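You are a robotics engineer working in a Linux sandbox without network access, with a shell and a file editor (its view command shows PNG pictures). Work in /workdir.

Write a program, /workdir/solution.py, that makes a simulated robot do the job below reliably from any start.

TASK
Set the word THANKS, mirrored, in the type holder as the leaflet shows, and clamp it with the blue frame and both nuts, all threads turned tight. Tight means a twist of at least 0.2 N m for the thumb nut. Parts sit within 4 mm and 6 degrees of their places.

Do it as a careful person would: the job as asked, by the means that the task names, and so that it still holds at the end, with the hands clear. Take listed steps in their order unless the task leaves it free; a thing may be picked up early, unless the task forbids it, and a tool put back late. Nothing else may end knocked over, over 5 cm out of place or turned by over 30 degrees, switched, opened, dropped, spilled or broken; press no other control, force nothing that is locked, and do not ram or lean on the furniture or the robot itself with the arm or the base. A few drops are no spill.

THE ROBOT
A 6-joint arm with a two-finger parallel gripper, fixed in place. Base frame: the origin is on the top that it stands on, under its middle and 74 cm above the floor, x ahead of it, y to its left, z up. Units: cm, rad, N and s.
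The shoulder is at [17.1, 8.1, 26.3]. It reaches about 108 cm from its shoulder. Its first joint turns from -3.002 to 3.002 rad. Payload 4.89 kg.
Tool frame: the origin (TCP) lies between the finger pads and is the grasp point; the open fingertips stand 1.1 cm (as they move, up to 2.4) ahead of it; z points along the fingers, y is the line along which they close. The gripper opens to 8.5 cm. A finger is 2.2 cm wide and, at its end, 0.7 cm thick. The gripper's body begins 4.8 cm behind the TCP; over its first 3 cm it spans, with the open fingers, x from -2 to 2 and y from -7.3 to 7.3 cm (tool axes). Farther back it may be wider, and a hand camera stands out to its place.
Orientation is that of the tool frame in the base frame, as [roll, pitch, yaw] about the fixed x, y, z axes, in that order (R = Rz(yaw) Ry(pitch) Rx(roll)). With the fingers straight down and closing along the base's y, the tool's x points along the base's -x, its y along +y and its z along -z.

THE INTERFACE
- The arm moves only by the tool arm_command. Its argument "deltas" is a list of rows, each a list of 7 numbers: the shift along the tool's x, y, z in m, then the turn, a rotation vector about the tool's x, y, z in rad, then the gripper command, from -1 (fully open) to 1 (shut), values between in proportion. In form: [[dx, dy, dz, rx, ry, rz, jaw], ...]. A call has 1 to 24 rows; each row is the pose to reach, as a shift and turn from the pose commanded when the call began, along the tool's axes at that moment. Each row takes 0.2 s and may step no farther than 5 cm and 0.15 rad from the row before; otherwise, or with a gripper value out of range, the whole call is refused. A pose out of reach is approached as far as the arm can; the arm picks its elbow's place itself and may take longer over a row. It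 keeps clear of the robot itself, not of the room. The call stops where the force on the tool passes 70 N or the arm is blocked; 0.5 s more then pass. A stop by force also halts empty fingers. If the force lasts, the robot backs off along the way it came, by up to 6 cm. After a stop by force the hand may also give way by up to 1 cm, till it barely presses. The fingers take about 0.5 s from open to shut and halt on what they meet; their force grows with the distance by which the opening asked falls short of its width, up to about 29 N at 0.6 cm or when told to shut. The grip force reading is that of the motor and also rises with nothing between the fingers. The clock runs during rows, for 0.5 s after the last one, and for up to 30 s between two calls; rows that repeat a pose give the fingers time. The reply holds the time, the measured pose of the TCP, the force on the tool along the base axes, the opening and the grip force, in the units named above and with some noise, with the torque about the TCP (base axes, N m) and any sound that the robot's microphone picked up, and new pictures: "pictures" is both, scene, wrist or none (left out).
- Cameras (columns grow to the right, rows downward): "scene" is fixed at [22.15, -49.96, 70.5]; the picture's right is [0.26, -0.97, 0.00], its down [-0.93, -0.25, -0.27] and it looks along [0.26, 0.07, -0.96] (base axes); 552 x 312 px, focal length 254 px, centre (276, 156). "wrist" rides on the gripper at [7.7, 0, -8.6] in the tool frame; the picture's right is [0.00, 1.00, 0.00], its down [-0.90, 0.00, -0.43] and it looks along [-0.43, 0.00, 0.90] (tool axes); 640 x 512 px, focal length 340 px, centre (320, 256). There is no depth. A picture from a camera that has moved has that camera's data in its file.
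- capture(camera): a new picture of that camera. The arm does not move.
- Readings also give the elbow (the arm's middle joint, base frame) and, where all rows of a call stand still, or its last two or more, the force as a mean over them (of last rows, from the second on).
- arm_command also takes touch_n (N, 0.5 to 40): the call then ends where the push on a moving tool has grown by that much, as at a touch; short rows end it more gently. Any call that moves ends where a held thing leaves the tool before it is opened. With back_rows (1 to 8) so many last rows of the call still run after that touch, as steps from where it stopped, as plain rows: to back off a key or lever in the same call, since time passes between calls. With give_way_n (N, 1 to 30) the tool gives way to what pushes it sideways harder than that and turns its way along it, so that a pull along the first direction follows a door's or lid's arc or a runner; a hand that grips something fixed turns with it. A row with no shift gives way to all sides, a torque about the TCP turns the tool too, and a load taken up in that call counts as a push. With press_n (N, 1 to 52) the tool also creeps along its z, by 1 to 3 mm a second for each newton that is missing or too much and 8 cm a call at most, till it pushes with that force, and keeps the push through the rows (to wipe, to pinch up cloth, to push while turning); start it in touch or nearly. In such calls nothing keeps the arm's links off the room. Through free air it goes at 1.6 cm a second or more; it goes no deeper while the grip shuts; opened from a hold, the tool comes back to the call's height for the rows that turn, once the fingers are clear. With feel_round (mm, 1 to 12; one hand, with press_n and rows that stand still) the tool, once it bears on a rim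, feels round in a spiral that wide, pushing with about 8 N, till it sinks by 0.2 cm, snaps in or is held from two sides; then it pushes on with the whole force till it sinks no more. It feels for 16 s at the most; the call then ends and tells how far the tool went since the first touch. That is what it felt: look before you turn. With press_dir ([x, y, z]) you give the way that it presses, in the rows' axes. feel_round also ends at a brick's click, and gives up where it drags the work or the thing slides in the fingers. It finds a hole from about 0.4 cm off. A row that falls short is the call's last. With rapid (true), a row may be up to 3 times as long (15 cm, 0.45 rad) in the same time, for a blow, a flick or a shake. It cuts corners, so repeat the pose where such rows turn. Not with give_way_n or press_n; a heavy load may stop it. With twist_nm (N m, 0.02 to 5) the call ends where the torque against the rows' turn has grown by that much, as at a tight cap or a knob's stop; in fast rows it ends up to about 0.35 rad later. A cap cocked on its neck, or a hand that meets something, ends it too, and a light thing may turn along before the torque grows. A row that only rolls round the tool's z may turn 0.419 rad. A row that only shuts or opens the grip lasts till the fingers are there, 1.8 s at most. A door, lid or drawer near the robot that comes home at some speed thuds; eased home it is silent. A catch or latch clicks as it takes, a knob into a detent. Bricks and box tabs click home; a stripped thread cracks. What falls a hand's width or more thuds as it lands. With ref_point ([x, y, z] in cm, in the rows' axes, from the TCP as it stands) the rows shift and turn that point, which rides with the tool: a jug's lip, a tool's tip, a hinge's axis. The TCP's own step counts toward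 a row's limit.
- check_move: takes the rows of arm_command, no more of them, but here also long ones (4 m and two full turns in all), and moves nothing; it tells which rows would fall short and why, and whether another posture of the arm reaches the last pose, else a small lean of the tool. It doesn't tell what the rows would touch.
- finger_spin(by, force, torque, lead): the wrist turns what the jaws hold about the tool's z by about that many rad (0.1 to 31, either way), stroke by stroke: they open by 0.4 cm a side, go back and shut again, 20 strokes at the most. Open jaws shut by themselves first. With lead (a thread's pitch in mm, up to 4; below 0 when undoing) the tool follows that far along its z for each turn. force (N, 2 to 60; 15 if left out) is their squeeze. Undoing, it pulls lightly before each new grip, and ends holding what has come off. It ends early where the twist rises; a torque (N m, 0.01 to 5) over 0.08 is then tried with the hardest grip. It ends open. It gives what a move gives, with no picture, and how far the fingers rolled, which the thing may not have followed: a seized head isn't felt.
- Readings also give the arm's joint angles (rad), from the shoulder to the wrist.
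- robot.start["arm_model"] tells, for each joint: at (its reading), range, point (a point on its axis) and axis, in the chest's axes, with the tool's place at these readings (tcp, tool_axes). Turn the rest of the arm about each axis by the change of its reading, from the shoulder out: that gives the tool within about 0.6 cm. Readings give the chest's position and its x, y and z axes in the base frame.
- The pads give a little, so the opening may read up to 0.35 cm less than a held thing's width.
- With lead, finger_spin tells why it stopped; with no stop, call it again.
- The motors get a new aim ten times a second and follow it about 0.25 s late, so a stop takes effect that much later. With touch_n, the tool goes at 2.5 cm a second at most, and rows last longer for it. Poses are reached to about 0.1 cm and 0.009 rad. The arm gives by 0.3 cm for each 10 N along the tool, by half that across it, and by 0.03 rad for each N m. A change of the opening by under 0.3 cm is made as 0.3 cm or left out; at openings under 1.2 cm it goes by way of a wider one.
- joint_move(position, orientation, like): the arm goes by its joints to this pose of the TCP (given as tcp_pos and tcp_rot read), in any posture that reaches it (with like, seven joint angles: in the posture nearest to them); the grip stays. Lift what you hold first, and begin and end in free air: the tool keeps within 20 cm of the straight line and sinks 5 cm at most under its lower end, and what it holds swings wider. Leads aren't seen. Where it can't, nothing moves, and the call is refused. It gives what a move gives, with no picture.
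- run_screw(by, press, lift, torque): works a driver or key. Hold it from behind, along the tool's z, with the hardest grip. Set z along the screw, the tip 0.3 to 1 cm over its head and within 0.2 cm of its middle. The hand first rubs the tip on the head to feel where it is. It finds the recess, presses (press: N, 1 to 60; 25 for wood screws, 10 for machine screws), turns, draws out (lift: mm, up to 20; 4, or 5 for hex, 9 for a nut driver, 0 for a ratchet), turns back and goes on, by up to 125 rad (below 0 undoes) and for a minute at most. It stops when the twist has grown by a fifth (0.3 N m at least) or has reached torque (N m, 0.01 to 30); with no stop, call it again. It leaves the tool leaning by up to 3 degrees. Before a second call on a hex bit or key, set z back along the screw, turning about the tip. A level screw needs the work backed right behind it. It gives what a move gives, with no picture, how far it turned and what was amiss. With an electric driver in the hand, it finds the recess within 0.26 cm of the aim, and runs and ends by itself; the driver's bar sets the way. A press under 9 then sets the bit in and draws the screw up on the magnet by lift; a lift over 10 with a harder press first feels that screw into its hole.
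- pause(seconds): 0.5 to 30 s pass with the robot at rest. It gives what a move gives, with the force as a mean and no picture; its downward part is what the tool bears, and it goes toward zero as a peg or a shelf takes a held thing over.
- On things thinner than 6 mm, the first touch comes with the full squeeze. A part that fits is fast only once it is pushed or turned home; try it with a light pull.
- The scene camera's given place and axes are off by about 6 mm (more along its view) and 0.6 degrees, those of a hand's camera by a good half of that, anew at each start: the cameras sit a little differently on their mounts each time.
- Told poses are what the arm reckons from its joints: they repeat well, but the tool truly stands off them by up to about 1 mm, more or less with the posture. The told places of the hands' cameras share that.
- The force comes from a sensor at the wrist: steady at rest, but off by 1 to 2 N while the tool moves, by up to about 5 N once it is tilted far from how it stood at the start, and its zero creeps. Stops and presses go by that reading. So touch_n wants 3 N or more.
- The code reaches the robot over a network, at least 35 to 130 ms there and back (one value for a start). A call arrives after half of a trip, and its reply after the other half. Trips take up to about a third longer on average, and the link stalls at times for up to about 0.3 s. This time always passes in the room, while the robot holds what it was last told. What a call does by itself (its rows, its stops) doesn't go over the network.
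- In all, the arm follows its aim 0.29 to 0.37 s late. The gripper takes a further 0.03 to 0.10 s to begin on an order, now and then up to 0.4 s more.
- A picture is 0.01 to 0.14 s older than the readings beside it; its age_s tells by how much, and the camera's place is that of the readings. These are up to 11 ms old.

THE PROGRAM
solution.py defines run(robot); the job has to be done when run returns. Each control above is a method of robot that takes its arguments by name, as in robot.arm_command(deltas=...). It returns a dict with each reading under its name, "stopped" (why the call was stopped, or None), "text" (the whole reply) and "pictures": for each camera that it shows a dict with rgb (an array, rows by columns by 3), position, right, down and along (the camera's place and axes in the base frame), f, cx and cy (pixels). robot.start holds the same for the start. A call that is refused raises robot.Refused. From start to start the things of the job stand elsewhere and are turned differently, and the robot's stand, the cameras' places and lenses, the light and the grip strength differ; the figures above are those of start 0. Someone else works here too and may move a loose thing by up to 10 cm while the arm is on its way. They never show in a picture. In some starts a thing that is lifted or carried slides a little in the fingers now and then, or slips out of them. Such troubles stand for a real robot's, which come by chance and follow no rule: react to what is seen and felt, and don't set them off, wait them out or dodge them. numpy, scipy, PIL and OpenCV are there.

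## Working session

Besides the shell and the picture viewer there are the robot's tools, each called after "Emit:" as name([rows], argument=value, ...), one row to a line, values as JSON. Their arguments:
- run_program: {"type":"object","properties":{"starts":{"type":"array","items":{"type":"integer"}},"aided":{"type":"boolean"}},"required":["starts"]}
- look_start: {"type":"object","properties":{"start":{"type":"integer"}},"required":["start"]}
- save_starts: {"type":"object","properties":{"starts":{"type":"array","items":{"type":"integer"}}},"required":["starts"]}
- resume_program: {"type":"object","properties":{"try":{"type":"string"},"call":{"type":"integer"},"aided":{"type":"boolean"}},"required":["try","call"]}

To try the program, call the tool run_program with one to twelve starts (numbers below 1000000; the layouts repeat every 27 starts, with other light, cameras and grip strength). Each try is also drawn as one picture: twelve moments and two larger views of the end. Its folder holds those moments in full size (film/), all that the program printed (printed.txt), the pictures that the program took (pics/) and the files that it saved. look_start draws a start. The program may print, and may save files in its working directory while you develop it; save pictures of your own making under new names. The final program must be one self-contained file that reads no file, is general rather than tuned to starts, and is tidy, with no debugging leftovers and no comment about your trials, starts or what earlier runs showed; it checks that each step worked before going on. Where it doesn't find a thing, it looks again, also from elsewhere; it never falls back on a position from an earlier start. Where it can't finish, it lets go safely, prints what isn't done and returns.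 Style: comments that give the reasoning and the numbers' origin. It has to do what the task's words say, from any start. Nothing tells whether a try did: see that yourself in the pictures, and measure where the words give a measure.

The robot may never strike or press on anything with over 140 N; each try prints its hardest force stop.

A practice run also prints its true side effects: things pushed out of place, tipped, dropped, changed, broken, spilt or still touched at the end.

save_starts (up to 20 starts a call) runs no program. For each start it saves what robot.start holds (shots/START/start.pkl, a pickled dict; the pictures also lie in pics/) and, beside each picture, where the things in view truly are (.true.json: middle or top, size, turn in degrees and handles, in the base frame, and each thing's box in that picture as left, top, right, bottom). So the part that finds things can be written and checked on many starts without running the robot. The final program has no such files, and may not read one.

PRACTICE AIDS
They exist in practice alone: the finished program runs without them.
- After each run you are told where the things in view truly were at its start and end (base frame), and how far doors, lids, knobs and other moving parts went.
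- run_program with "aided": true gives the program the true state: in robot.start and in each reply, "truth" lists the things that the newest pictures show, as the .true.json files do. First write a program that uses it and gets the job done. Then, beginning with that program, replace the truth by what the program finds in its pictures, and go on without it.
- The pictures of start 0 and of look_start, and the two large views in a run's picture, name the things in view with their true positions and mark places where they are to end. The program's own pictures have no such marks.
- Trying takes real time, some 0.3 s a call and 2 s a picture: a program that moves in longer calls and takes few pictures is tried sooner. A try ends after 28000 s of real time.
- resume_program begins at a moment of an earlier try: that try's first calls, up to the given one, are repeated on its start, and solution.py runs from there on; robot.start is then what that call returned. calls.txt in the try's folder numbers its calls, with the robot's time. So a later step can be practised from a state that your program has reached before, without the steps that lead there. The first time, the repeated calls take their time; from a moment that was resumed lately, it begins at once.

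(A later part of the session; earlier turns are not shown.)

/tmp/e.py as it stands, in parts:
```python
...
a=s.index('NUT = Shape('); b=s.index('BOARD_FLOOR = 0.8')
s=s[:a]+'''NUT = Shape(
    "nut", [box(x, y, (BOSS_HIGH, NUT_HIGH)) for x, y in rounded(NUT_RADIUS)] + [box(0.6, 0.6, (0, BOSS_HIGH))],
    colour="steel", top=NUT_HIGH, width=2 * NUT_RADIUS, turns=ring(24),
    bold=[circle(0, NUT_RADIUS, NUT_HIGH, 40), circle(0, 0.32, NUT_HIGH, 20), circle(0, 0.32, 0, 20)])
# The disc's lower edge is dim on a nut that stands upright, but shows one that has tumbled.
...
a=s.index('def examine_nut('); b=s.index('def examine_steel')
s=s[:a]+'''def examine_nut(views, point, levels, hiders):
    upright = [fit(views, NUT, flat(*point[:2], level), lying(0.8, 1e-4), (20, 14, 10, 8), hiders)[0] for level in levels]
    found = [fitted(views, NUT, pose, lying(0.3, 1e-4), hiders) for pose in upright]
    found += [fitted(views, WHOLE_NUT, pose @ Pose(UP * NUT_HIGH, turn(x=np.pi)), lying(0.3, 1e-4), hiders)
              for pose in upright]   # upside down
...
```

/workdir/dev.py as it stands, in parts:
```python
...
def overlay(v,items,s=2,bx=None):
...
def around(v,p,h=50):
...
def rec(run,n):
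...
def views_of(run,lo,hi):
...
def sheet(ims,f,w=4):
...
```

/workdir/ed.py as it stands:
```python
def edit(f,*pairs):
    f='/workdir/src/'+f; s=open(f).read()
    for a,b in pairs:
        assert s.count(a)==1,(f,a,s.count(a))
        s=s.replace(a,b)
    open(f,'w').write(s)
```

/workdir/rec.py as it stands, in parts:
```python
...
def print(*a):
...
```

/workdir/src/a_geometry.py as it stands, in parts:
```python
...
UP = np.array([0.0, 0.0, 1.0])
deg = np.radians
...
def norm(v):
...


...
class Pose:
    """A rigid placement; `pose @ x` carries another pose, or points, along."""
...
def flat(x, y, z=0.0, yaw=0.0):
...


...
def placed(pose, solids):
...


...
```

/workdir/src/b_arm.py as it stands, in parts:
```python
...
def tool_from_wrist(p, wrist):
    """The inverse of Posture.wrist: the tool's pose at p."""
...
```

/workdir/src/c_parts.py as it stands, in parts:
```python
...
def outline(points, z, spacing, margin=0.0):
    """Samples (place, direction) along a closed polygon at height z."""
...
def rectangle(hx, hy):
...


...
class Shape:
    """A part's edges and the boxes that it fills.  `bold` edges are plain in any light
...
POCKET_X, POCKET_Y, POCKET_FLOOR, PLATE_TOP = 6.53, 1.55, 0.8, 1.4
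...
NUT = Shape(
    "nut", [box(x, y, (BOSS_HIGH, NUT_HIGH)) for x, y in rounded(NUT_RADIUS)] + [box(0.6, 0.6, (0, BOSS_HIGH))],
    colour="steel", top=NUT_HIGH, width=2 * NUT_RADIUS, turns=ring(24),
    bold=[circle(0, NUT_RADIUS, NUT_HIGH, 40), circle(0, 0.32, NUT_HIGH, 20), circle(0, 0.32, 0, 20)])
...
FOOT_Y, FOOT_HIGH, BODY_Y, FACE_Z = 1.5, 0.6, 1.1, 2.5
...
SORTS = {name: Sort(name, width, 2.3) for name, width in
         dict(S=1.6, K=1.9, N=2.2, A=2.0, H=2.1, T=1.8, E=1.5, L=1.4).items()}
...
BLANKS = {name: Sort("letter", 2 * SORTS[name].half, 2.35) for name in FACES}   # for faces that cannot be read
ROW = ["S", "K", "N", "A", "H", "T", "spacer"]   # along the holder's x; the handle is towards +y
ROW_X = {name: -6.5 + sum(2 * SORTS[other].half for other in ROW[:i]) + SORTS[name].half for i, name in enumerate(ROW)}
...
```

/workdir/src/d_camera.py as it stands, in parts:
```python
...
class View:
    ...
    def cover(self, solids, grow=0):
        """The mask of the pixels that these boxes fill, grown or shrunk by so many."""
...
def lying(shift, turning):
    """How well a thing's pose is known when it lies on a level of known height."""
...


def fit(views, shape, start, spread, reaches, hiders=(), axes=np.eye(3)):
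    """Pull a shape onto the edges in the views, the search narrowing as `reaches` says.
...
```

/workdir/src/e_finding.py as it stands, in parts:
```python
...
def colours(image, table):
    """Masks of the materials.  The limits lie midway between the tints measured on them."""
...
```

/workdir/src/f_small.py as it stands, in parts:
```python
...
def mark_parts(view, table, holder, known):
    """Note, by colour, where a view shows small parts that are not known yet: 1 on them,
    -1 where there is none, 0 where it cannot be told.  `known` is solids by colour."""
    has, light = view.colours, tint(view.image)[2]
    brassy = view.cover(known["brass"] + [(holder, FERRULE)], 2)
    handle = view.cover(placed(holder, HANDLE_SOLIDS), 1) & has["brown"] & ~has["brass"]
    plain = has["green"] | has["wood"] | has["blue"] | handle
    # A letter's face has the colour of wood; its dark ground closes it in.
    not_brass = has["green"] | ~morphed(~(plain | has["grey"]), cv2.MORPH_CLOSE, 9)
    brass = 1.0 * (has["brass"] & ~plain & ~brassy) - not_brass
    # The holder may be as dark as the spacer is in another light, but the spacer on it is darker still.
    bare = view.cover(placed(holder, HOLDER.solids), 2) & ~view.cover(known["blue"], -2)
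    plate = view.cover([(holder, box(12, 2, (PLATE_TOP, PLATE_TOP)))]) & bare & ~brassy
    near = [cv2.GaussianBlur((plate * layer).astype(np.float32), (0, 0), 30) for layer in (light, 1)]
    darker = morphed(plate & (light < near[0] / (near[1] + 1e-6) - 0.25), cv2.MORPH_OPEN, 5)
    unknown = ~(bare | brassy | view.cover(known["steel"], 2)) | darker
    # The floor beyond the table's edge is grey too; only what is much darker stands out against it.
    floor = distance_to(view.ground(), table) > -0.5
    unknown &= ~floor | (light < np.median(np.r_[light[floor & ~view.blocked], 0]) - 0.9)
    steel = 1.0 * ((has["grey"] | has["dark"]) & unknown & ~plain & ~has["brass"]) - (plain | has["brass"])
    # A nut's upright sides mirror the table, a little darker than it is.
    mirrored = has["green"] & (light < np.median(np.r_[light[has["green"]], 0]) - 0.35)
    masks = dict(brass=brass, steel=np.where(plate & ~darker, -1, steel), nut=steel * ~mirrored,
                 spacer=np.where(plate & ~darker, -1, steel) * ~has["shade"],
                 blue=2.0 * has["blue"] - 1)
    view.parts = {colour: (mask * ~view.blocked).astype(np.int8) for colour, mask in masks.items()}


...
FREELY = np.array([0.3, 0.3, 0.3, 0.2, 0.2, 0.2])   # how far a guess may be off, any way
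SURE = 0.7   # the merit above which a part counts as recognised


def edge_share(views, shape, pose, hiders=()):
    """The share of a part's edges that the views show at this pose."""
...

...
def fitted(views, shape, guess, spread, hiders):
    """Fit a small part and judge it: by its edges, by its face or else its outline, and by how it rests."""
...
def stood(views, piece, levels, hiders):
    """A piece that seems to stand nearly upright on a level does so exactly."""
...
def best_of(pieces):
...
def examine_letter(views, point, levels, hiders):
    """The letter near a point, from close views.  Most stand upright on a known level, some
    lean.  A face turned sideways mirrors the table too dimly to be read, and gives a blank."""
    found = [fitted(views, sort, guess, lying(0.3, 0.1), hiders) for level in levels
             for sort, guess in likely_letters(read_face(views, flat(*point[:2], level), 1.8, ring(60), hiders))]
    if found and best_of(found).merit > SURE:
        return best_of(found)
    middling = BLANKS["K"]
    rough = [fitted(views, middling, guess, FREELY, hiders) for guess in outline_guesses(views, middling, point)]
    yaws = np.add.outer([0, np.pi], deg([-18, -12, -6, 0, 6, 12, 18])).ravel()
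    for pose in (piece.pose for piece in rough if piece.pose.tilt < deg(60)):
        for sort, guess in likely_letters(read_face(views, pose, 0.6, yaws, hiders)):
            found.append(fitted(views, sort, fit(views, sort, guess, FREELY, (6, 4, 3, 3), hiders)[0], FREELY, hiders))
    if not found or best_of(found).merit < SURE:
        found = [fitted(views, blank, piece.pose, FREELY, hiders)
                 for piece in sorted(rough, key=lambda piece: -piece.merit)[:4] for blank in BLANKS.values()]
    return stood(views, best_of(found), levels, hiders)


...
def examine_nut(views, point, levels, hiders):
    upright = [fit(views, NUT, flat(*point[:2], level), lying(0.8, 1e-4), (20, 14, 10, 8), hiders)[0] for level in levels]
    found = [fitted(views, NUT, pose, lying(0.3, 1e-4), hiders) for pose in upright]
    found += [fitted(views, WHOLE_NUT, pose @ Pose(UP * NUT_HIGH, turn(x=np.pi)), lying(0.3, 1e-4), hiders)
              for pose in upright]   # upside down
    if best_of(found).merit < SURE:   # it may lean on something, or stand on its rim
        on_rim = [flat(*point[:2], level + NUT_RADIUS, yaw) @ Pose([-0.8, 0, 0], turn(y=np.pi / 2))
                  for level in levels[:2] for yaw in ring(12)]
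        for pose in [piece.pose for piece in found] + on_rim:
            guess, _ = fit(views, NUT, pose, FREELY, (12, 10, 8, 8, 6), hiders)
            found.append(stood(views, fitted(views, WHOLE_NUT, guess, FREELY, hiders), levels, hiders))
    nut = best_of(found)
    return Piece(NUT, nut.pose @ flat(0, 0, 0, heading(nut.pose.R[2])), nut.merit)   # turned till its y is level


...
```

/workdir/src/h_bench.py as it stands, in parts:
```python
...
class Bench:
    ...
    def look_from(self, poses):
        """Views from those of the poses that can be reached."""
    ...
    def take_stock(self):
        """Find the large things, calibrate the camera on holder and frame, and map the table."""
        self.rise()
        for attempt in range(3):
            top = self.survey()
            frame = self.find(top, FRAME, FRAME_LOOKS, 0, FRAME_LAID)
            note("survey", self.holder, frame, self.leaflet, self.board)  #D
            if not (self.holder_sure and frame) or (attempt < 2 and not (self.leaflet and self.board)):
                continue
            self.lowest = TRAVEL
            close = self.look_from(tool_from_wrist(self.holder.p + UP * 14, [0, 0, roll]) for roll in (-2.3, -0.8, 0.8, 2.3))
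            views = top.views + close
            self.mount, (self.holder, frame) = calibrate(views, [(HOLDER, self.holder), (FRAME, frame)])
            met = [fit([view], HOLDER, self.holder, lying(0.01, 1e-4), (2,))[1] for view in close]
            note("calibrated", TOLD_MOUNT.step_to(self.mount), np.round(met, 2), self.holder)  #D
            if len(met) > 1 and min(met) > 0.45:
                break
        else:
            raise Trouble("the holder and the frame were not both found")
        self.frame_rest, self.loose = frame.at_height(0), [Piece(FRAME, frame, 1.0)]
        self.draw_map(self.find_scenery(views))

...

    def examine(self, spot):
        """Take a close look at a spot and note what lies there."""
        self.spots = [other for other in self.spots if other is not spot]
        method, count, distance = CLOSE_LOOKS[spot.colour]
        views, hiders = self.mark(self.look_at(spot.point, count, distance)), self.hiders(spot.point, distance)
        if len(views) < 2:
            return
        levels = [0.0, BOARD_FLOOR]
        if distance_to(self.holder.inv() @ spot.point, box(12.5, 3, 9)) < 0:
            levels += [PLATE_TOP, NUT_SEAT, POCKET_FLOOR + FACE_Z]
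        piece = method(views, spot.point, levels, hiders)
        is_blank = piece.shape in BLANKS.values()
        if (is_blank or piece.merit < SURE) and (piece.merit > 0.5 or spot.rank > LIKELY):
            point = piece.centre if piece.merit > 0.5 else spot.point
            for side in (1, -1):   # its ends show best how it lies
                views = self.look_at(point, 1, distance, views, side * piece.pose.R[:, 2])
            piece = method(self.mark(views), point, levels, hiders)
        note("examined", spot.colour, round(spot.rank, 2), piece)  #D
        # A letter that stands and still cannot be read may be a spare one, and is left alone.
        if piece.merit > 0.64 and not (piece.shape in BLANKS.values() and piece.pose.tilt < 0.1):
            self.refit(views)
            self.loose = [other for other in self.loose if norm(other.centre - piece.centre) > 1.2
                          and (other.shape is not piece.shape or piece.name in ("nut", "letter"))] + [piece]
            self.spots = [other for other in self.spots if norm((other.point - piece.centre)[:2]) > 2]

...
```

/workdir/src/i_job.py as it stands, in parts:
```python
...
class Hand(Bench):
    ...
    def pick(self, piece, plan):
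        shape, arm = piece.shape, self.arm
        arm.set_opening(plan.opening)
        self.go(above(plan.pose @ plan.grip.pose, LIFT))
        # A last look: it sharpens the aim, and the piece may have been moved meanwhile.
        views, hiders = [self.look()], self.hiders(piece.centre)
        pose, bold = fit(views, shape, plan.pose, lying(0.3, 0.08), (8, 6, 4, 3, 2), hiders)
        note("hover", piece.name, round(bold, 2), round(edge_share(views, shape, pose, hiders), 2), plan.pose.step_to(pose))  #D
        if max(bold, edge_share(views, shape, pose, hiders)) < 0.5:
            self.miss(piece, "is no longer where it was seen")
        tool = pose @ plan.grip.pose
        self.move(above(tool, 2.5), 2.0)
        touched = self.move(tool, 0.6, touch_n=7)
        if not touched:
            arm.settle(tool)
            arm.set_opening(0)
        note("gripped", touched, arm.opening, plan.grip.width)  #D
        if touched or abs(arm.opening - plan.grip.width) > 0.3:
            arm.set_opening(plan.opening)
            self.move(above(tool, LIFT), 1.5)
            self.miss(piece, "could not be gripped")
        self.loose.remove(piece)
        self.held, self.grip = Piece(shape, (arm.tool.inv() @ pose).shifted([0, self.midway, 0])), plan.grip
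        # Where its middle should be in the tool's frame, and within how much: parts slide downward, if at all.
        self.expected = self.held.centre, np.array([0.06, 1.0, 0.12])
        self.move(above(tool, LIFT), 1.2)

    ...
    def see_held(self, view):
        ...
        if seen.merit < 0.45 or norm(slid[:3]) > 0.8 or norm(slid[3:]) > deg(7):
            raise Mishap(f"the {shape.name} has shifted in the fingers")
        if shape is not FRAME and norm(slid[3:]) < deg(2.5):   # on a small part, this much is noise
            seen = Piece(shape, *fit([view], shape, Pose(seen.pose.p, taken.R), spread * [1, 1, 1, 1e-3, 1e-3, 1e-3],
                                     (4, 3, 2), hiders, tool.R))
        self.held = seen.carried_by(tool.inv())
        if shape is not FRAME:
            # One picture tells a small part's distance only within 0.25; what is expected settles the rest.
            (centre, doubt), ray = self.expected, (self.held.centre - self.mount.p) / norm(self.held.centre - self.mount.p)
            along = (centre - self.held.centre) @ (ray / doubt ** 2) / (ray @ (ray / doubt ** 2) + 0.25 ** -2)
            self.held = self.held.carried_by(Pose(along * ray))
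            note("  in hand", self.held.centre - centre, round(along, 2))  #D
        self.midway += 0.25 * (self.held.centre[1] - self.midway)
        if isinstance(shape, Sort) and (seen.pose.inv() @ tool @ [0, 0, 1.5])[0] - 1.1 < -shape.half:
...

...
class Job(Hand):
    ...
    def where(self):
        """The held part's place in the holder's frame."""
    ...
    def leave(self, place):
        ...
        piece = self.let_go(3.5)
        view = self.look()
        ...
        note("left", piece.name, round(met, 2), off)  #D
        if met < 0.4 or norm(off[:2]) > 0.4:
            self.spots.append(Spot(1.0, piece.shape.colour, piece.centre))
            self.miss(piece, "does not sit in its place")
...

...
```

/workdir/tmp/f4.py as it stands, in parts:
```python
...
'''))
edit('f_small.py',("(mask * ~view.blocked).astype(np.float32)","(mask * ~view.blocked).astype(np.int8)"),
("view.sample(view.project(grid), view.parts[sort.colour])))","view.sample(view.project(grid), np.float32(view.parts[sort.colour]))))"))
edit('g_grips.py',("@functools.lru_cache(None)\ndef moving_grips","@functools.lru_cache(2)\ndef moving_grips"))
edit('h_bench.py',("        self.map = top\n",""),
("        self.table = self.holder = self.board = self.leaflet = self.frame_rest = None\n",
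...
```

```bash
cd /workdir && grep "letter@(34.7,-92.9" runs/0*/notes.txt; grep -h "@(34.7,-92.9" runs/0*/notes.txt | head; sed -n 1,183p src/c_parts.py
```

```text
runs/025_start102/notes.txt:37 examined brass 0.59 letter@(34.7,-92.9,0.00 y-54 t0) m0.66
49 examined brass 0.56 A@(34.7,-92.9,0.00 y-53 t0) m0.81
269 plan A@(34.7,-92.9,0.00 y-53 t0) m0.81 slant 15 2.2 3.9000000000000004 (19.2,-48.8,0.00 y-90 t0)
36 examined brass 0.51 A@(34.7,-92.9,0.00 y-55 t0) m0.74
350 plan A@(34.7,-92.9,0.00 y-55 t0) m0.74 slant 15 2.2 3.9000000000000004 (18.0,-62.0,0.00 y-90 t0)
37 examined brass 0.59 letter@(34.7,-92.9,0.00 y-54 t0) m0.66
204 examined brass 0.55 A@(34.7,-92.9,-0.00 y-54 t0) m0.81
204 plan A@(34.7,-92.9,-0.00 y-54 t0) m0.81 slant 15 2.2 3.9000000000000004 (36.4,-58.8,0.00 y-90 t0)
28 examined brass 0.74 A@(34.7,-92.9,-0.00 y-54 t0) m0.77
348 plan A@(34.7,-92.9,-0.00 y-54 t0) m0.77 slant 15 2.2 3.9000000000000004 (34.8,-65.6,0.00 y-90 t0)
# ---------------------------------------------------------------- the parts
# All sizes were measured by fitting these outlines to close pictures from many sides.

def outline(points, z, spacing, margin=0.0):
    """Samples (place, direction) along a closed polygon at height z."""
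    points = np.array(points, float)
    rows = []
    for a, b in zip(points, np.roll(points, -1, axis=0)):
        length = norm(b - a)
        count = int(round((length - 2 * margin) / spacing))
        for t in (np.arange(count) + 0.5) / max(count, 1):
            rows.append([*(a + (b - a) * (margin + t * (length - 2 * margin)) / length), z, *((b - a) / length), 0])
    return np.array(rows)


def rectangle(hx, hy):
    return [(hx, hy), (-hx, hy), (-hx, -hy), (hx, -hy)]


def circle(x, radius, z, count):
    return np.array([[x + radius * np.cos(a), radius * np.sin(a), z, -np.sin(a), np.cos(a), 0] for a in ring(count)])


def uprights(hx, hy, heights):
    return np.array([[x, y, z, 0, 0, 1] for x, y in rectangle(hx, hy) for z in heights])


def rounded(radius):
    """Half sizes of three crossed rectangles that nearly fill a circle."""
    return radius * np.array([(0.97, 0.39), (0.74, 0.74), (0.39, 0.97)])


def walls(outer_x, outer_y, inner_x, inner_y, z):
    """A plate with a rectangular opening, as four boxes."""
    return ([box(outer_x, (s * inner_y, s * outer_y), z) for s in (1, -1)]
            + [box((s * inner_x, s * outer_x), outer_y, z) for s in (1, -1)])


class Shape:
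    """A part's edges and the boxes that it fills.  `bold` edges are plain in any light
    and lead the fit; `bright` edges are bold ones with the brighter side to their left;
    `rods` are pairs of samples along an axis and a radius, and their outlines are bold too.
    The parts that are handled also have a colour, a height, the width by which they are
    set, and the turns about their z that leave them looking the same."""

    def __init__(self, name, solids, bold=(), fine=(), bright=(), rods=(),
                 colour=None, top=0.0, width=0.0, turns=(0.0,)):
        self.name, self.colour, self.top, self.width, self.turns = name, colour, top, width, turns
        groups = [(g, kind, 0.0) for kind, gs in enumerate((fine, bold, bright)) for g in gs]
        groups += [(axis, 1, side * radius) for axis, radius in rods for side in (1, -1)]
        self.edges = np.vstack([g for g, _, _ in groups])
        self.kind, self.aside = np.vstack([[(kind, aside)] * len(g) for g, kind, aside in groups]).T
        self.solids = self.hides = solids

    @property
    def points(self):
        """Points all over the part and in its midst."""
        return np.vstack([*map(corners, self.solids), np.mean(self.solids, axis=1), self.edges[:, :3]])


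POCKET_X, POCKET_Y, POCKET_FLOOR, PLATE_TOP = 6.53, 1.55, 0.8, 1.4
STUD_X, STUD_TOP = 10.45, 3.2
STUDS = [("S", -STUD_X), ("spacer", STUD_X)]
HOLDER_RIM = outline(rectangle(12.47, 2.93), 0.76, 0.4, 0.25)
STUD_TIPS = [circle(s * STUD_X, 0.195, 3.13, 10) for s in (1, -1)]
HANDLE = np.array([[0, y, 1.05, 0, 1, 0] for y in np.linspace(7.7, 12.7, 16)]), 1.03
FERRULE = box(0.95, (5.6, 6.6), (0.1, 2.0))   # of brass, like the letters
HANDLE_SOLIDS = [box(x, (5.6, 13.5), (1.05 - z, 1.05 + z)) for x, z in rounded(1.1)]
HOLDER = Shape(
    "holder",   # the handle, its stem and lug, the base, the plate, the studs
    HANDLE_SOLIDS + [box(0.38, (3.8, 5.6), (0, 1.4)), box(1.0, (2.9, 4.4), (0, 0.9)), box(12.4, 2.9, (0, 0.75))]
    + walls(12.07, 2.11, POCKET_X, POCKET_Y, (0, PLATE_TOP))
    + [box((s * STUD_X - 0.3, s * STUD_X + 0.3), 0.3, (0, 3.1)) for s in (1, -1)],
    bold=[HOLDER_RIM], rods=[HANDLE],
    fine=[outline(rectangle(12.07, 2.11), PLATE_TOP, 0.5, 0.25)] + STUD_TIPS
    + [outline(rectangle(POCKET_X, POCKET_Y), z, 0.35, 0.2) for z in (PLATE_TOP, POCKET_FLOOR)])
HOLDER.hides = HOLDER.solids[len(HANDLE_SOLIDS):]

FRAME_LAID, FRAME_SEAT = 1.2, 1.45   # its underside on its wooden rest and on the holder
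FRAME = Shape(
    "frame", walls(11.8, 2.0, 6.57, 1.16, (0, 0.43)), colour="blue", top=0.5, width=4.0, turns=ring(2),
    bold=[outline(rectangle(11.87, 2.02), 0.44, 0.4, 0.25), outline(rectangle(6.57, 1.16), 0.44, 0.35, 0.2)],
    fine=[outline(rectangle(11.8, 2.0), 0, 0.5, 0.25), outline(rectangle(6.57, 1.16), 0, 0.5, 0.2)]
    + [circle(s * STUD_X, 0.336, 0.44, 14) for s in (1, -1)])

REST_SOLIDS = [box(8.4, 1.1, (0, 1.15))] + [box((s * 7.0, s * 8.4), 3.5, (0, 1.15)) for s in (1, -1)]

NUT_RADIUS, NUT_HIGH, BOSS_HIGH = 1.29, 1.3, 0.3   # a knurled disc with a boss under it
NUT_START, NUT_SEAT = 2.53, 1.95   # its underside where the thread begins, and on the frame
NUT = Shape(
    "nut", [box(x, y, (BOSS_HIGH, NUT_HIGH)) for x, y in rounded(NUT_RADIUS)] + [box(0.6, 0.6, (0, BOSS_HIGH))],
    colour="steel", top=NUT_HIGH, width=2 * NUT_RADIUS, turns=ring(24),
    bold=[circle(0, NUT_RADIUS, NUT_HIGH, 40), circle(0, 0.32, NUT_HIGH, 20), circle(0, 0.32, 0, 20)])
# The disc's lower edge is dim on a nut that stands upright, but shows one that has tumbled.
WHOLE_NUT = Shape("nut", NUT.solids, bold=[NUT.edges], fine=[circle(0, NUT_RADIUS, BOSS_HIGH, 40)], top=NUT_HIGH)

BOARD_FLOOR = 0.8   # the wooden board; the rims on two of its sides are 1.2 high
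BOARD = Shape(
    "board", [box(10.5, 9.5, (0, BOARD_FLOOR))] + [box((s * 9.8, s * 10.5), 9.5, (0, 1.2)) for s in (1, -1)],
    bold=[outline(rectangle(10.5, 9.5), 0.9, 0.8, 0.5)])

# The leaflet stands on its front edge, along x, and leans back towards +y on two props.
LEAFLET_SHEET = Pose(R=turn(x=-np.arctan2(16, 26.5)))
LEAFLET = Shape("leaflet", [], bold=[outline([(21, 31), (-21, 31), (-21, 0), (21, 0)], 0, 1.0, 0.5)])
LEAFLET.edges = np.hstack([(LEAFLET_SHEET @ Pose(R=turn(x=np.pi / 2))) @ part for part in np.hsplit(LEAFLET.edges, 2)])
LEAFLET_SOLIDS = [(LEAFLET_SHEET, box(21, (0, 0.6), (0, 31))), (Pose(), box(21, (0, 19.3), (0, 0.5))),
                  (Pose(), box(15, (6, 19.3), (0, 9))), (Pose(), box(15, (11, 19.3), (0, 18)))]

# The faces of the type, mirrored as they are cast, in tenths of a mm; the head is
# towards +y.  Outlines run anticlockwise, the A's hole clockwise.
HALF_S = [(-57, 50), (-34, 33), (-25, 44), (-14, 49), (0, 51), (12, 50), (22, 46), (30, 37), (30, 30), (22, 22),
          (13, 18), (-24, 12), (-42, 2), (-56, -13), (-62, -33), (-56, -54), (-40, -71), (-22, -79), (0, -82),
          (24, -78), (45, -67)]
FACES = {
    "S": [HALF_S + [(-x, -y) for x, y in HALF_S]],
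    "K": [[(-79, 82), (-3, 12), (-79, -77), (-79, -82), (-42, -82), (21, -9), (48, -33), (48, -82), (79, -82),
           (79, 82), (48, 82), (48, 10), (-35, 82)]],
    "N": [[(94, 82), (53, 82), (-63, -45), (-63, 82), (-94, 82), (-94, -82), (-53, -82), (63, 45), (63, -82),
           (94, -82)]],
    "A": [[(-20, 82), (-85, -82), (-52, -82), (-37, -47), (37, -47), (52, -82), (85, -82), (20, 82)],
          [(0, 50), (25, -16), (-25, -16)]],
    "H": [[(90, 82), (58, 82), (58, 15), (-58, 15), (-58, 82), (-90, 82), (-90, -82), (-58, -82), (-58, -15),
           (58, -15), (58, -82), (90, -82)]],
    "T": [[(74, 82), (-74, 82), (-74, 51), (-16, 51), (-16, -82), (16, -82), (16, 51), (74, 51)]],
    "E": [[(59, 82), (-59, 82), (-59, 51), (27, 51), (27, 15), (-44, 15), (-44, -16), (27, -16), (27, -51),
           (-59, -51), (-59, -82), (59, -82)]],
    "L": [[(54, 82), (22, 82), (22, -51), (-54, -51), (-54, -82), (54, -82)]],
}
FOOT_Y, FOOT_HIGH, BODY_Y, FACE_Z = 1.5, 0.6, 1.1, 2.5


class Sort(Shape):
    """A piece of type: a foot that fills the pocket's width, a narrower body that the
    frame's window goes over, and, but for the spacer, a raised face on a dark ground."""

    def __init__(self, name, width, top):
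        self.half = h = width / 2
        self.face = [np.array(line) / 100 for line in FACES.get(name, [])]
        body = [outline(rectangle(h, FOOT_Y - 0.01), z, 0.2, 0.15) for z in (0.03, FOOT_HIGH - 0.03)]
        body += [outline(rectangle(h - 0.01, BODY_Y - 0.01), top - 0.06, 0.2, 0.15),
                 uprights(h - 0.01, BODY_Y - 0.01, np.arange(0.85, top - 0.2, 0.2)),
                 uprights(h - 0.01, FOOT_Y - 0.01, (0.2, 0.4))]
        face = [outline(line, FACE_Z, 0.14) for line in self.face]
        edges = dict(fine=body, bright=face) if face else dict(bold=body)
        super().__init__(name, [box(h, FOOT_Y, (0, FOOT_HIGH)), box(h, BODY_Y, (0, top))], **edges,
                         colour="steel" if name == "spacer" else "brass", top=top, width=2 * BODY_Y,
                         turns=ring(2 if name in ("S", "N", "H") or not face else 1))
        self.hides = [box(h - 0.02, FOOT_Y - 0.02, (0.04, FOOT_HIGH - 0.04)),
                      box(h - 0.02, BODY_Y - 0.02, (0.04, top - 0.07))]


SORTS = {name: Sort(name, width, 2.3) for name, width in
         dict(S=1.6, K=1.9, N=2.2, A=2.0, H=2.1, T=1.8, E=1.5, L=1.4).items()}
SORTS["spacer"] = Sort("spacer", 1.2, 2.1)
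BLANKS = {name: Sort("letter", 2 * SORTS[name].half, 2.35) for name in FACES}   # for faces that cannot be read
ROW = ["S", "K", "N", "A", "H", "T", "spacer"]   # along the holder's x; the handle is towards +y
ROW_X = {name: -6.5 + sum(2 * SORTS[other].half for other in ROW[:i]) + SORTS[name].half for i, name in enumerate(ROW)}

# The row and the frame hide the pocket; the faces of the set letters are the plainest marks then.
ROW_FACES = [SORTS[name].edges[SORTS[name].kind == 2] + [ROW_X[name], 0, POCKET_FLOOR, 0, 0, 0] for name in ROW[:-1]]
FILLED, FRAMED = (Shape("holder", HOLDER.hides, bold=[HOLDER_RIM], rods=[HANDLE], bright=ROW_FACES, fine=STUD_TIPS + on)
                  for on in ([], [outline(rectangle(11.87, 2.02), FRAME_SEAT + 0.44, 0.4, 0.25)]))


class Piece:
    """A part at a pose; `merit` is how well its shape met the pictures there."""

    def __init__(self, shape, pose, merit=0.0):
        self.shape, self.pose, self.merit = shape, pose, merit
        self.name = shape.name

    @property
    def centre(self):
        return self.pose @ [0, 0, self.shape.top / 2]

    @property
    def solids(self):
        return placed(self.pose, self.shape.solids)

    def carried_by(self, pose):
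        return Piece(self.shape, pose @ self.pose, self.merit)
```

```bash
cd /workdir && python3 - <<'EOF'
from ed import edit
edit('f_small.py',('''    # A nut's upright sides mirror the table, a little darker than it is.
    mirrored = has["green"] & (light < np.median(np.r_[light[has["green"]], 0]) - 0.35)
    masks = dict(brass=brass, steel=np.where(plate & ~darker, -1, steel), nut=steel * ~mirrored,
                 spacer=np.where(plate & ~darker, -1, steel) * ~has["shade"],
                 blue=2.0 * has["blue"] - 1)
''','''    black = np.where(plate & ~darker, -1, steel)
    # Dark green may be a part's shadow, or its upright side mirroring the table; a nut's is only a little darker.
    mirrored = has["green"] & (light < np.median(np.r_[light[has["green"]], 0]) - 0.35)
    masks = dict(brass=brass, steel=black, blue=2.0 * has["blue"] - 1,
                 spacer=black * ~has["shade"], nut=steel * ~(has["shade"] | mirrored))
'''),
('''    if not found or best_of(found).merit < SURE:
        found = [fitted(views, blank, piece.pose, FREELY, hiders)
                 for piece in sorted(rough, key=lambda piece: -piece.merit)[:4] for blank in BLANKS.values()]
    return stood(views, best_of(found), levels, hiders)
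''','''    read = best_of(found)
    if not read or read.merit < SURE:
        blank = best_of([fitted(views, blank, piece.pose, FREELY, hiders)
                         for piece in sorted(rough, key=lambda piece: -piece.merit)[:4] for blank in BLANKS.values()])
        # A face that is read only faintly counts if the body, by itself, is found to stand under it.
        if not (read and read.merit > FAINT and blank.pose.tilt < deg(7) and norm(blank.centre - read.centre) < 0.4):
            read = blank
    return stood(views, read, levels, hiders)
'''),
('''SURE = 0.7   # the merit above which a part counts as recognised
''','''# Merits: parts in clear view reach 0.7 to 0.9, and as little as 0.6 in dim, soft pictures.  Other
# things reach 0.63 at some askew pose, but not as a piece of type that stands upright on a level.
SURE, CREDIBLE, FAINT = 0.7, 0.64, 0.58
'''),
('''    upright = [fit(views, NUT, flat(*point[:2], level), lying(0.8, 1e-4), (20, 14, 10, 8), hiders)[0] for level in levels]
''','''    upright = [fit(views, NUT, flat(*point[:2], level), lying(0.8, 1e-4), (20, 14, 10, 8), hiders)[0]
               for level in levels]
'''))
edit('h_bench.py',('''        # A letter that stands and still cannot be read may be a spare one, and is left alone.
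        if piece.merit > 0.64 and not (piece.shape in BLANKS.values() and piece.pose.tilt < 0.1):
''','''        if self.credible(piece):
'''),
('''    def examine(self, spot):
''','''    def credible(self, piece):
        """Whether what a close look has found is to be taken for a loose part."""
        if any(other.shape is piece.shape and norm(self.holder @ other.centre - piece.centre) < 1.2
               for other in self.set):
            return False
        if isinstance(piece.shape, Sort) and piece.pose.tilt < 0.01:
            # A letter that stands and still cannot be read may be a spare one, and is left alone.
            return piece.merit > FAINT and piece.shape not in BLANKS.values()
        return piece.merit > CREDIBLE

    def examine(self, spot):
'''),
('''            close = self.look_from(tool_from_wrist(self.holder.p + UP * 14, [0, 0, roll]) for roll in (-2.3, -0.8, 0.8, 2.3))
''','''            close = self.look_from(tool_from_wrist(self.holder.p + UP * 14, [0, 0, roll])
                                   for roll in (-2.3, -0.8, 0.8, 2.3))
'''))
edit('i_job.py',('''        if max(bold, edge_share(views, shape, pose, hiders)) < 0.5:
''','''        if max(bold, edge_share(views, shape, pose, hiders)) < 0.35:   # a bare place gives under 0.1
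'''),
('''            (centre, doubt), ray = self.expected, (self.held.centre - self.mount.p) / norm(self.held.centre - self.mount.p)
''','''            centre, doubt = self.expected
            ray = (self.held.centre - self.mount.p) / norm(self.held.centre - self.mount.p)
'''),
('''        if met < 0.4 or norm(off[:2]) > 0.4:
''','''        if met < (0.4 if piece.name != "spacer" else 0.25) or norm(off[:2]) > 0.4:   # black on dark shows little
'''))
EOF
grep -n "freed = " -A3 src/g_grips.py
cat > tmp/h6.py <<'EOF'
import sys,re; sys.path.insert(0,'/workdir')
from dev import *
# met of the spacer's shape at its place when it is absent (view after the T was left) and present
for f in sorted(glob.glob('runs/03[01]_*/notes.txt')):
    run=f.split('/')[1]; o=[]
    for l in open(f):
        w=l.split()
        if len(w)>2 and w[1]=='left' and w[2] in('T','spacer'):
            v=rec(run,int(w[0])) if os.path.exists(f'runs/{run}/v{int(w[0]):04d}.pkl') else views_of(run,int(w[0])-3,int(w[0]))[-1]
            hid=[s for n in ROW[:-1] for s in placed(v.holder@Pose([ROW_X[n],0,POCKET_FLOOR]),SORTS[n].solids)]
            o.append((w[2],round(fit([v],SORTS['spacer'],v.holder@Pose([ROW_X['spacer']+0.1,0,POCKET_FLOOR]),lying(0.2,0.02),(6,4,3,2),hid)[1],2)))
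    print(run,o)
EOF
python3 tmp/h6.py
```

```text
143:    freed = {a: sum(gap_between(points + turn(z=a)[:, 0] * d, others) for d in (1, 2)) for a in ring(16, piece.pose.yaw)}
144-    for angle in sorted(freed, key=freed.get, reverse=True)[:6]:
145-        way, aside, _ = turn(z=angle).T
146-        if freed[angle] < 0 or distance_to((piece.centre + 2 * way)[:2], table) > -2:
030_start112 []
030_start113 [('T', 0.43), ('spacer', 0.74)]
030_start114 [('T', 0.52), ('spacer', 0.8)]
030_start115 [('T', 0.39)]
030_start116 [('T', 0.38), ('spacer', 0.44)]
030_start117 [('T', 0.53), ('spacer', 0.62)]
030_start118 []
030_start119 [('T', 0.43)]
030_start120 [('T', 0.5), ('spacer', 0.62)]
030_start121 [('T', 0.39), ('spacer', 0.65)]
030_start122 [('T', 0.38), ('spacer', 0.46)]
030_start123 [('T', 0.37), ('spacer', 0.52)]
031_start124 [('T', 0.46), ('spacer', 0.59)]
031_start125 [('T', 0.41)]
031_start126 [('T', 0.48), ('spacer', 0.72)]
031_start127 [('T', 0.39), ('spacer', 0.66)]
031_start128 [('T', 0.47), ('spacer', 0.57)]
031_start129 [('T', 0.36), ('spacer', 0.52)]
031_start130 [('T', 0.53), ('spacer', 0.66)]
031_start131 [('T', 0.47), ('spacer', 0.65)]
031_start132 [('T', 0.4), ('spacer', 0.76)]
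031_start133 [('T', 0.47), ('spacer', 0.49)]
031_start134 [('T', 0.32), ('spacer', 0.48)]
031_start135 [('T', 0.45), ('spacer', 0.64)]
```

```bash
cd /workdir && cat > tmp/h6.py <<'EOF'
import sys,re; sys.path.insert(0,'/workdir')
from dev import *
sp=SORTS['spacer']
TOP=Shape("top",sp.solids,bold=[outline(rectangle(sp.half-0.02,BODY_Y-0.02),sp.top-0.05,0.15,0.15)]); TOP.hides=sp.hides
ims=[]
for f in sorted(glob.glob('runs/03[01]_*/notes.txt')):
    run=f.split('/')[1]; o=[]
    for l in open(f):
        w=l.split()
        if len(w)>2 and w[1]=='left' and w[2] in('T','spacer'):
            v=rec(run,int(w[0])) if os.path.exists(f'runs/{run}/v{int(w[0]):04d}.pkl') else views_of(run,int(w[0])-3,int(w[0]))[-1]
            hid=[s for n in ROW[:-1] for s in placed(v.holder@Pose([ROW_X[n],0,POCKET_FLOOR]),SORTS[n].solids)]
            pl=v.holder@Pose([ROW_X['spacer']+0.1,0,POCKET_FLOOR])
            p,m=fit([v],TOP,pl,lying(0.1,0.01),(4,3,2),hid)
            o.append((w[2],round(m,2)))
            if w[2]=='spacer': ims.append(overlay(v,[(TOP,p)],3,around(v,pl@[0,0,1],50)))
    print(run,o)
sheet(ims,'tmp/a.png',6)
EOF
python3 tmp/h6.py
```

```text
030_start112 []
030_start113 [('T', 0.38), ('spacer', 0.91)]
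030_start114 [('T', 0.32), ('spacer', 0.96)]
030_start115 [('T', 0.12)]
030_start116 [('T', 0.49), ('spacer', 0.59)]
030_start117 [('T', 0.54), ('spacer', 0.8)]
030_start118 []
030_start119 [('T', 0.48)]
030_start120 [('T', 0.59), ('spacer', 0.57)]
030_start121 [('T', 0.46), ('spacer', 0.83)]
030_start122 [('T', 0.62), ('spacer', 0.5)]
030_start123 [('T', 0.09), ('spacer', 0.78)]
031_start124 [('T', 0.65), ('spacer', 0.91)]
031_start125 [('T', 0.46)]
031_start126 [('T', 0.5), ('spacer', 0.88)]
031_start127 [('T', 0.49), ('spacer', 0.87)]
031_start128 [('T', 0.47), ('spacer', 0.58)]
031_start129 [('T', 0.38), ('spacer', 0.72)]
031_start130 [('T', 0.55), ('spacer', 0.87)]
031_start131 [('T', 0.42), ('spacer', 0.83)]
031_start132 [('T', 0.25), ('spacer', 0.94)]
031_start133 [('T', 0.25), ('spacer', 0.56)]
031_start134 [('T', 0.45), ('spacer', 0.88)]
031_start135 [('T', 0.63), ('spacer', 0.78)]
```

View /workdir/tmp/a.png

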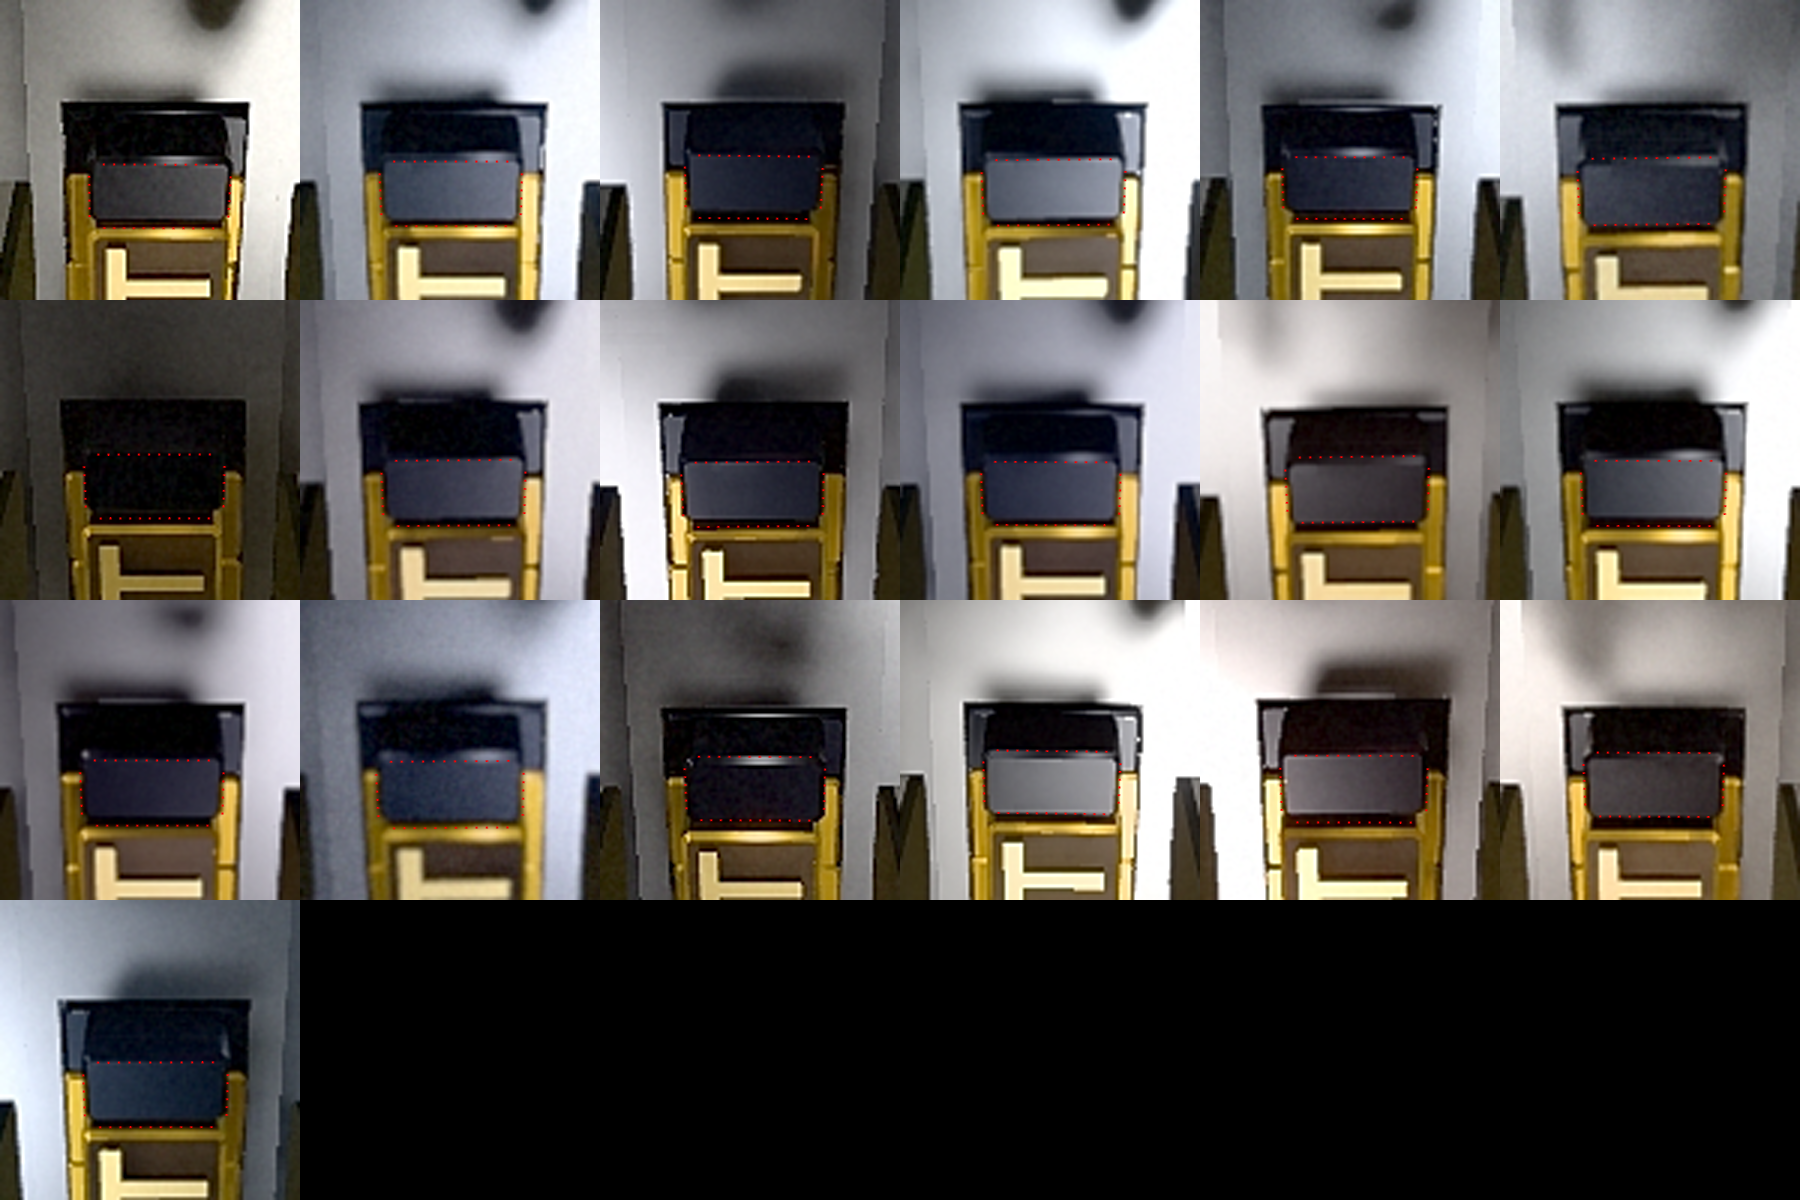

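```bash
cd /workdir && sed -n 1,60p src/g_grips.py; cat > tmp/h6.py <<'EOF'
import sys,re; sys.path.insert(0,'/workdir')
from dev import *
sp=SORTS['spacer']
for f in sorted(glob.glob('runs/0[23][0157]_*/notes.txt')):
    run=f.split('/')[1]; o=[]
    if int(run[:3])<25: continue
    for l in open(f):
        w=l.split()
        if len(w)>2 and w[1]=='left' and w[2] in('T','spacer'):
            v=rec(run,int(w[0])) if os.path.exists(f'runs/{run}/v{int(w[0]):04d}.pkl') else views_of(run,int(w[0])-3,int(w[0]))[-1]
            pl=v.holder@Pose([ROW_X['spacer']+0.1,0,POCKET_FLOOR])
            m=v.cover(placed(pl,sp.solids),-4)
            o.append((w[2],round(float(v.colours['brass'][m].mean()),2)))
    print(run[4:],o,end='; ')
EOF
python3 tmp/h6.py
```

```text
# ---------------------------------------------------------------- choosing grips

LIFT = 5.0     # a grip is approached from this far above
TRAVEL = 3.6   # hand and load travel above this height, which clears all but the leaflet
GAP = 0.15     # the least room beside a finger; neighbours count as larger by the same


class Grip:
    """The tool's pose in a part's frame, given by the place midway between the fingertips."""

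    def __init__(self, tip, R, width, cost=0.0):
        self.pose, self.width, self.cost = Pose(tip - R[:, 2] * fingertip(width), R), width, cost


def setting_grips(shape):
    """The grips by which a part can be set in the holder."""
    if shape is FRAME:   # 2.4 off the middle, the camera looks straight down through a stud's hole
        return [Grip([x * np.cos(yaw), 0, z], fingers_down(yaw), shape.width, z + 0.1 * abs(x - 2.4))
                for x in (2.4, 0, -2.4) for z in (0.05, 0.2) for yaw in ring(2)]
    if shape is NUT:     # the fingertips clear of the frame; from the handle's side the holder is seen best
        return [Grip([0, 0, z], fingers_down(yaw), shape.width, z + abs(yaw - np.pi / 2))
                for z in (0.45, 0.7) for yaw in (np.pi / 2, np.pi / 4, 0.75 * np.pi, 0, np.pi)]
    # Above the foot, and shifted so that the 2.2 wide fingers stay 0.15 short of the neighbour.
    return [Grip([1.25 - shape.half, 0, z], fingers_down(yaw), shape.width, z + 0.05 * yaw)
            for z in (0.85, 1.15, 1.4) for yaw in ring(2)]


@functools.lru_cache(2)
def moving_grips(shape):
    """All grips in which the pads cover a good part of two opposite sides."""
    if shape is FRAME:   # across its whole width, or by one bar with a finger in the window
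        return [Grip([x, y, z], fingers_down(yaw), width, 0.1 * abs(x) + abs(y) + z) for x in np.linspace(-5, 5, 7)
                for y, width in ((0, shape.width), (1.59, 0.86), (-1.59, 0.86)) for z in (0.05, 0.2) for yaw in ring(2)]
    # A pair of sides: a frame with y across them, their half length, their heights, the width between.
    if shape is NUT:
        sides = [(flat(0, 0, BOSS_HIGH, yaw), 0.15, 0, NUT_HIGH - BOSS_HIGH, shape.width) for yaw in ring(6) / 2]
    else:
        length = FACE_Z if shape.colour == "brass" else shape.top
        sides = [(Pose(), shape.half, FOOT_HIGH + 0.2, shape.top, 2 * BODY_Y),   # the body, missing the foot
                 (Pose(), shape.half, 0, FOOT_HIGH, 2 * FOOT_Y),                 # the foot
                 (flat(0, 0, 0, np.pi / 2), BODY_Y, 0, shape.top, 2 * shape.half),               # the flanks
                 (Pose([0, 0.7, length / 2], turn(x=np.pi / 2)), shape.half - 0.15, 0, 1.4, length)]   # the ends
    grips = []
    for (frame, half, low, high, width), yaw, pitch in itertools.product(sides, ring(2), ring(48)):
        x, z = np.reshape(np.meshgrid(np.linspace(-half, half, 13), np.linspace(0, high, 24)), (2, -1))
        R = fingers_down(yaw) @ turn(y=pitch)
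        whole = 2 * half * (high - low) if shape is not NUT else 3.0
        for shift, depth in itertools.product((0, 0.4, -0.4, 0.8, -0.8, 1.2, -1.2), (0.7, 0.35, 0, -0.3)):
            tip = UP * (low + high) / 2 + R @ [shift, 0, depth]
            q = (np.c_[x, 0 * x, z] - tip) @ R
            covered = (abs(q[:, 0]) < 1.1) & (q[:, 2] < 0)
            area = whole * covered[z >= low].mean()
            if area > min(0.33 * whole, 0.9) and not covered[z < low].any():
                grips.append(Grip(frame @ tip, frame.R @ R, width, 0.8 / area + 0.1 * abs(shift)))
    return grips


def resting_poses(shape):
start100 [('T', 0.57), ('spacer', 0.0)]; start101 [('T', 0.44), ('spacer', 0.0)]; start102 [('T', 0.39), ('spacer', 0.0)]; start103 [('T', 0.25), ('spacer', 0.0)]; start104 [('T', 0.03), ('spacer', 0.0)]; start105 [('T', 0.06), ('spacer', 0.0)]; start106 [('T', 0.41), ('spacer', 0.0)]; start107 [('T', 0.45), ('spacer', 0.0)]; start108 [('T', 0.42), ('spacer', 0.0)]; start109 [('T', 0.58)]; start110 [('T', 0.45), ('spacer', 0.0)]; start111 [('T', 0.0)]; start1 [('T', 0.3), ('spacer', 0.0)]; start15 [('T', 0.05), ('spacer', 0.0)]; start19 [('T', 0.54), ('spacer', 0.0)]; start20 []; start21 [('T', 0.44), ('spacer', 0.0)]; start25 [('T', 0.37), ('spacer', 0.0)]; start3 [('T', 0.4), ('spacer', 0.0)]; start4 [('T', 0.54), ('spacer', 0.0)]; start112 []; start113 [('T', 0.37), ('spacer', 0.0)]; start114 [('T', 0.31), ('spacer', 0.0)]; start115 [('T', 0.37)]; start116 [('T', 0.52), ('spacer', 0.0)]; start117 [('T', 0.25), ('spacer', 0.0)]; start118 []; start119 [('T', 0.37)]; start120 [('T', 0.5), ('spacer', 0.0)]; start121 [('T', 0.58), ('spacer', 0.0)]; start122 [('T', 0.47), ('spacer', 0.0)]; start123 [('T', 0.29), ('spacer', 0.0)]; start124 [('T', 0.42), ('spacer', 0.0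)]; start125 [('T', 0.37)]; start126 [('T', 0.34), ('spacer', 0.0)]; start127 [('T', 0.54), ('spacer', 0.0)]; start128 [('T', 0.37), ('spacer', 0.0)]; start129 [('T', 0.0), ('spacer', 0.0)]; start130 [('T', 0.41), ('spacer', 0.0)]; start131 [('T', 0.49), ('spacer', 0.0)]; start132 [('T', 0.42), ('spacer', 0.0)]; start133 [('T', 0.42), ('spacer', 0.0)]; start134 [('T', 0.37), ('spacer', 0.0)]; start135 [('T', 0.42), ('spacer', 0.0)]; 
```

```bash
cd /workdir && sed -i 's/m=v.cover(placed(pl,sp.solids),-4)/m=v.cover([(pl,box(0.3,0.9,(sp.top,sp.top)))])/' tmp/h6.py && python3 tmp/h6.py
```

```text
start100 [('T', 1.0), ('spacer', 0.0)]; start101 [('T', 0.98), ('spacer', 0.0)]; start102 [('T', 1.0), ('spacer', 0.0)]; start103 [('T', 0.6), ('spacer', 0.0)]; start104 [('T', 0.07), ('spacer', 0.0)]; start105 [('T', 0.14), ('spacer', 0.0)]; start106 [('T', 1.0), ('spacer', 0.0)]; start107 [('T', 1.0), ('spacer', 0.0)]; start108 [('T', 1.0), ('spacer', 0.0)]; start109 [('T', 1.0)]; start110 [('T', 1.0), ('spacer', 0.0)]; start111 [('T', 0.0)]; start1 [('T', 0.0), ('spacer', 0.0)]; start15 [('T', 0.0), ('spacer', 0.0)]; start19 [('T', 0.99), ('spacer', 0.0)]; start20 []; start21 [('T', 0.99), ('spacer', 0.0)]; start25 [('T', 0.92), ('spacer', 0.0)]; start3 [('T', 1.0), ('spacer', 0.0)]; start4 [('T', 0.98), ('spacer', 0.0)]; start112 []; start113 [('T', 0.94), ('spacer', 0.0)]; start114 [('T', 0.77), ('spacer', 0.0)]; start115 [('T', 0.94)]; start116 [('T', 1.0), ('spacer', 0.0)]; start117 [('T', 0.66), ('spacer', 0.0)]; start118 []; start119 [('T', 1.0)]; start120 [('T', 1.0), ('spacer', 0.0)]; start121 [('T', 1.0), ('spacer', 0.0)]; start122 [('T', 1.0), ('spacer', 0.0)]; start123 [('T', 0.0), ('spacer', 0.0)]; start124 [('T', 1.0), ('spacer', 0.0)]; start125 [('T', 0.92)]; start126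 [('T', 0.89), ('spacer', 0.0)]; start127 [('T', 0.98), ('spacer', 0.0)]; start128 [('T', 1.0), ('spacer', 0.0)]; start129 [('T', 0.01), ('spacer', 0.0)]; start130 [('T', 1.0), ('spacer', 0.0)]; start131 [('T', 0.86), ('spacer', 0.0)]; start132 [('T', 1.0), ('spacer', 0.0)]; start133 [('T', 1.0), ('spacer', 0.0)]; start134 [('T', 0.86), ('spacer', 0.0)]; start135 [('T', 1.0), ('spacer', 0.0)]; 
```

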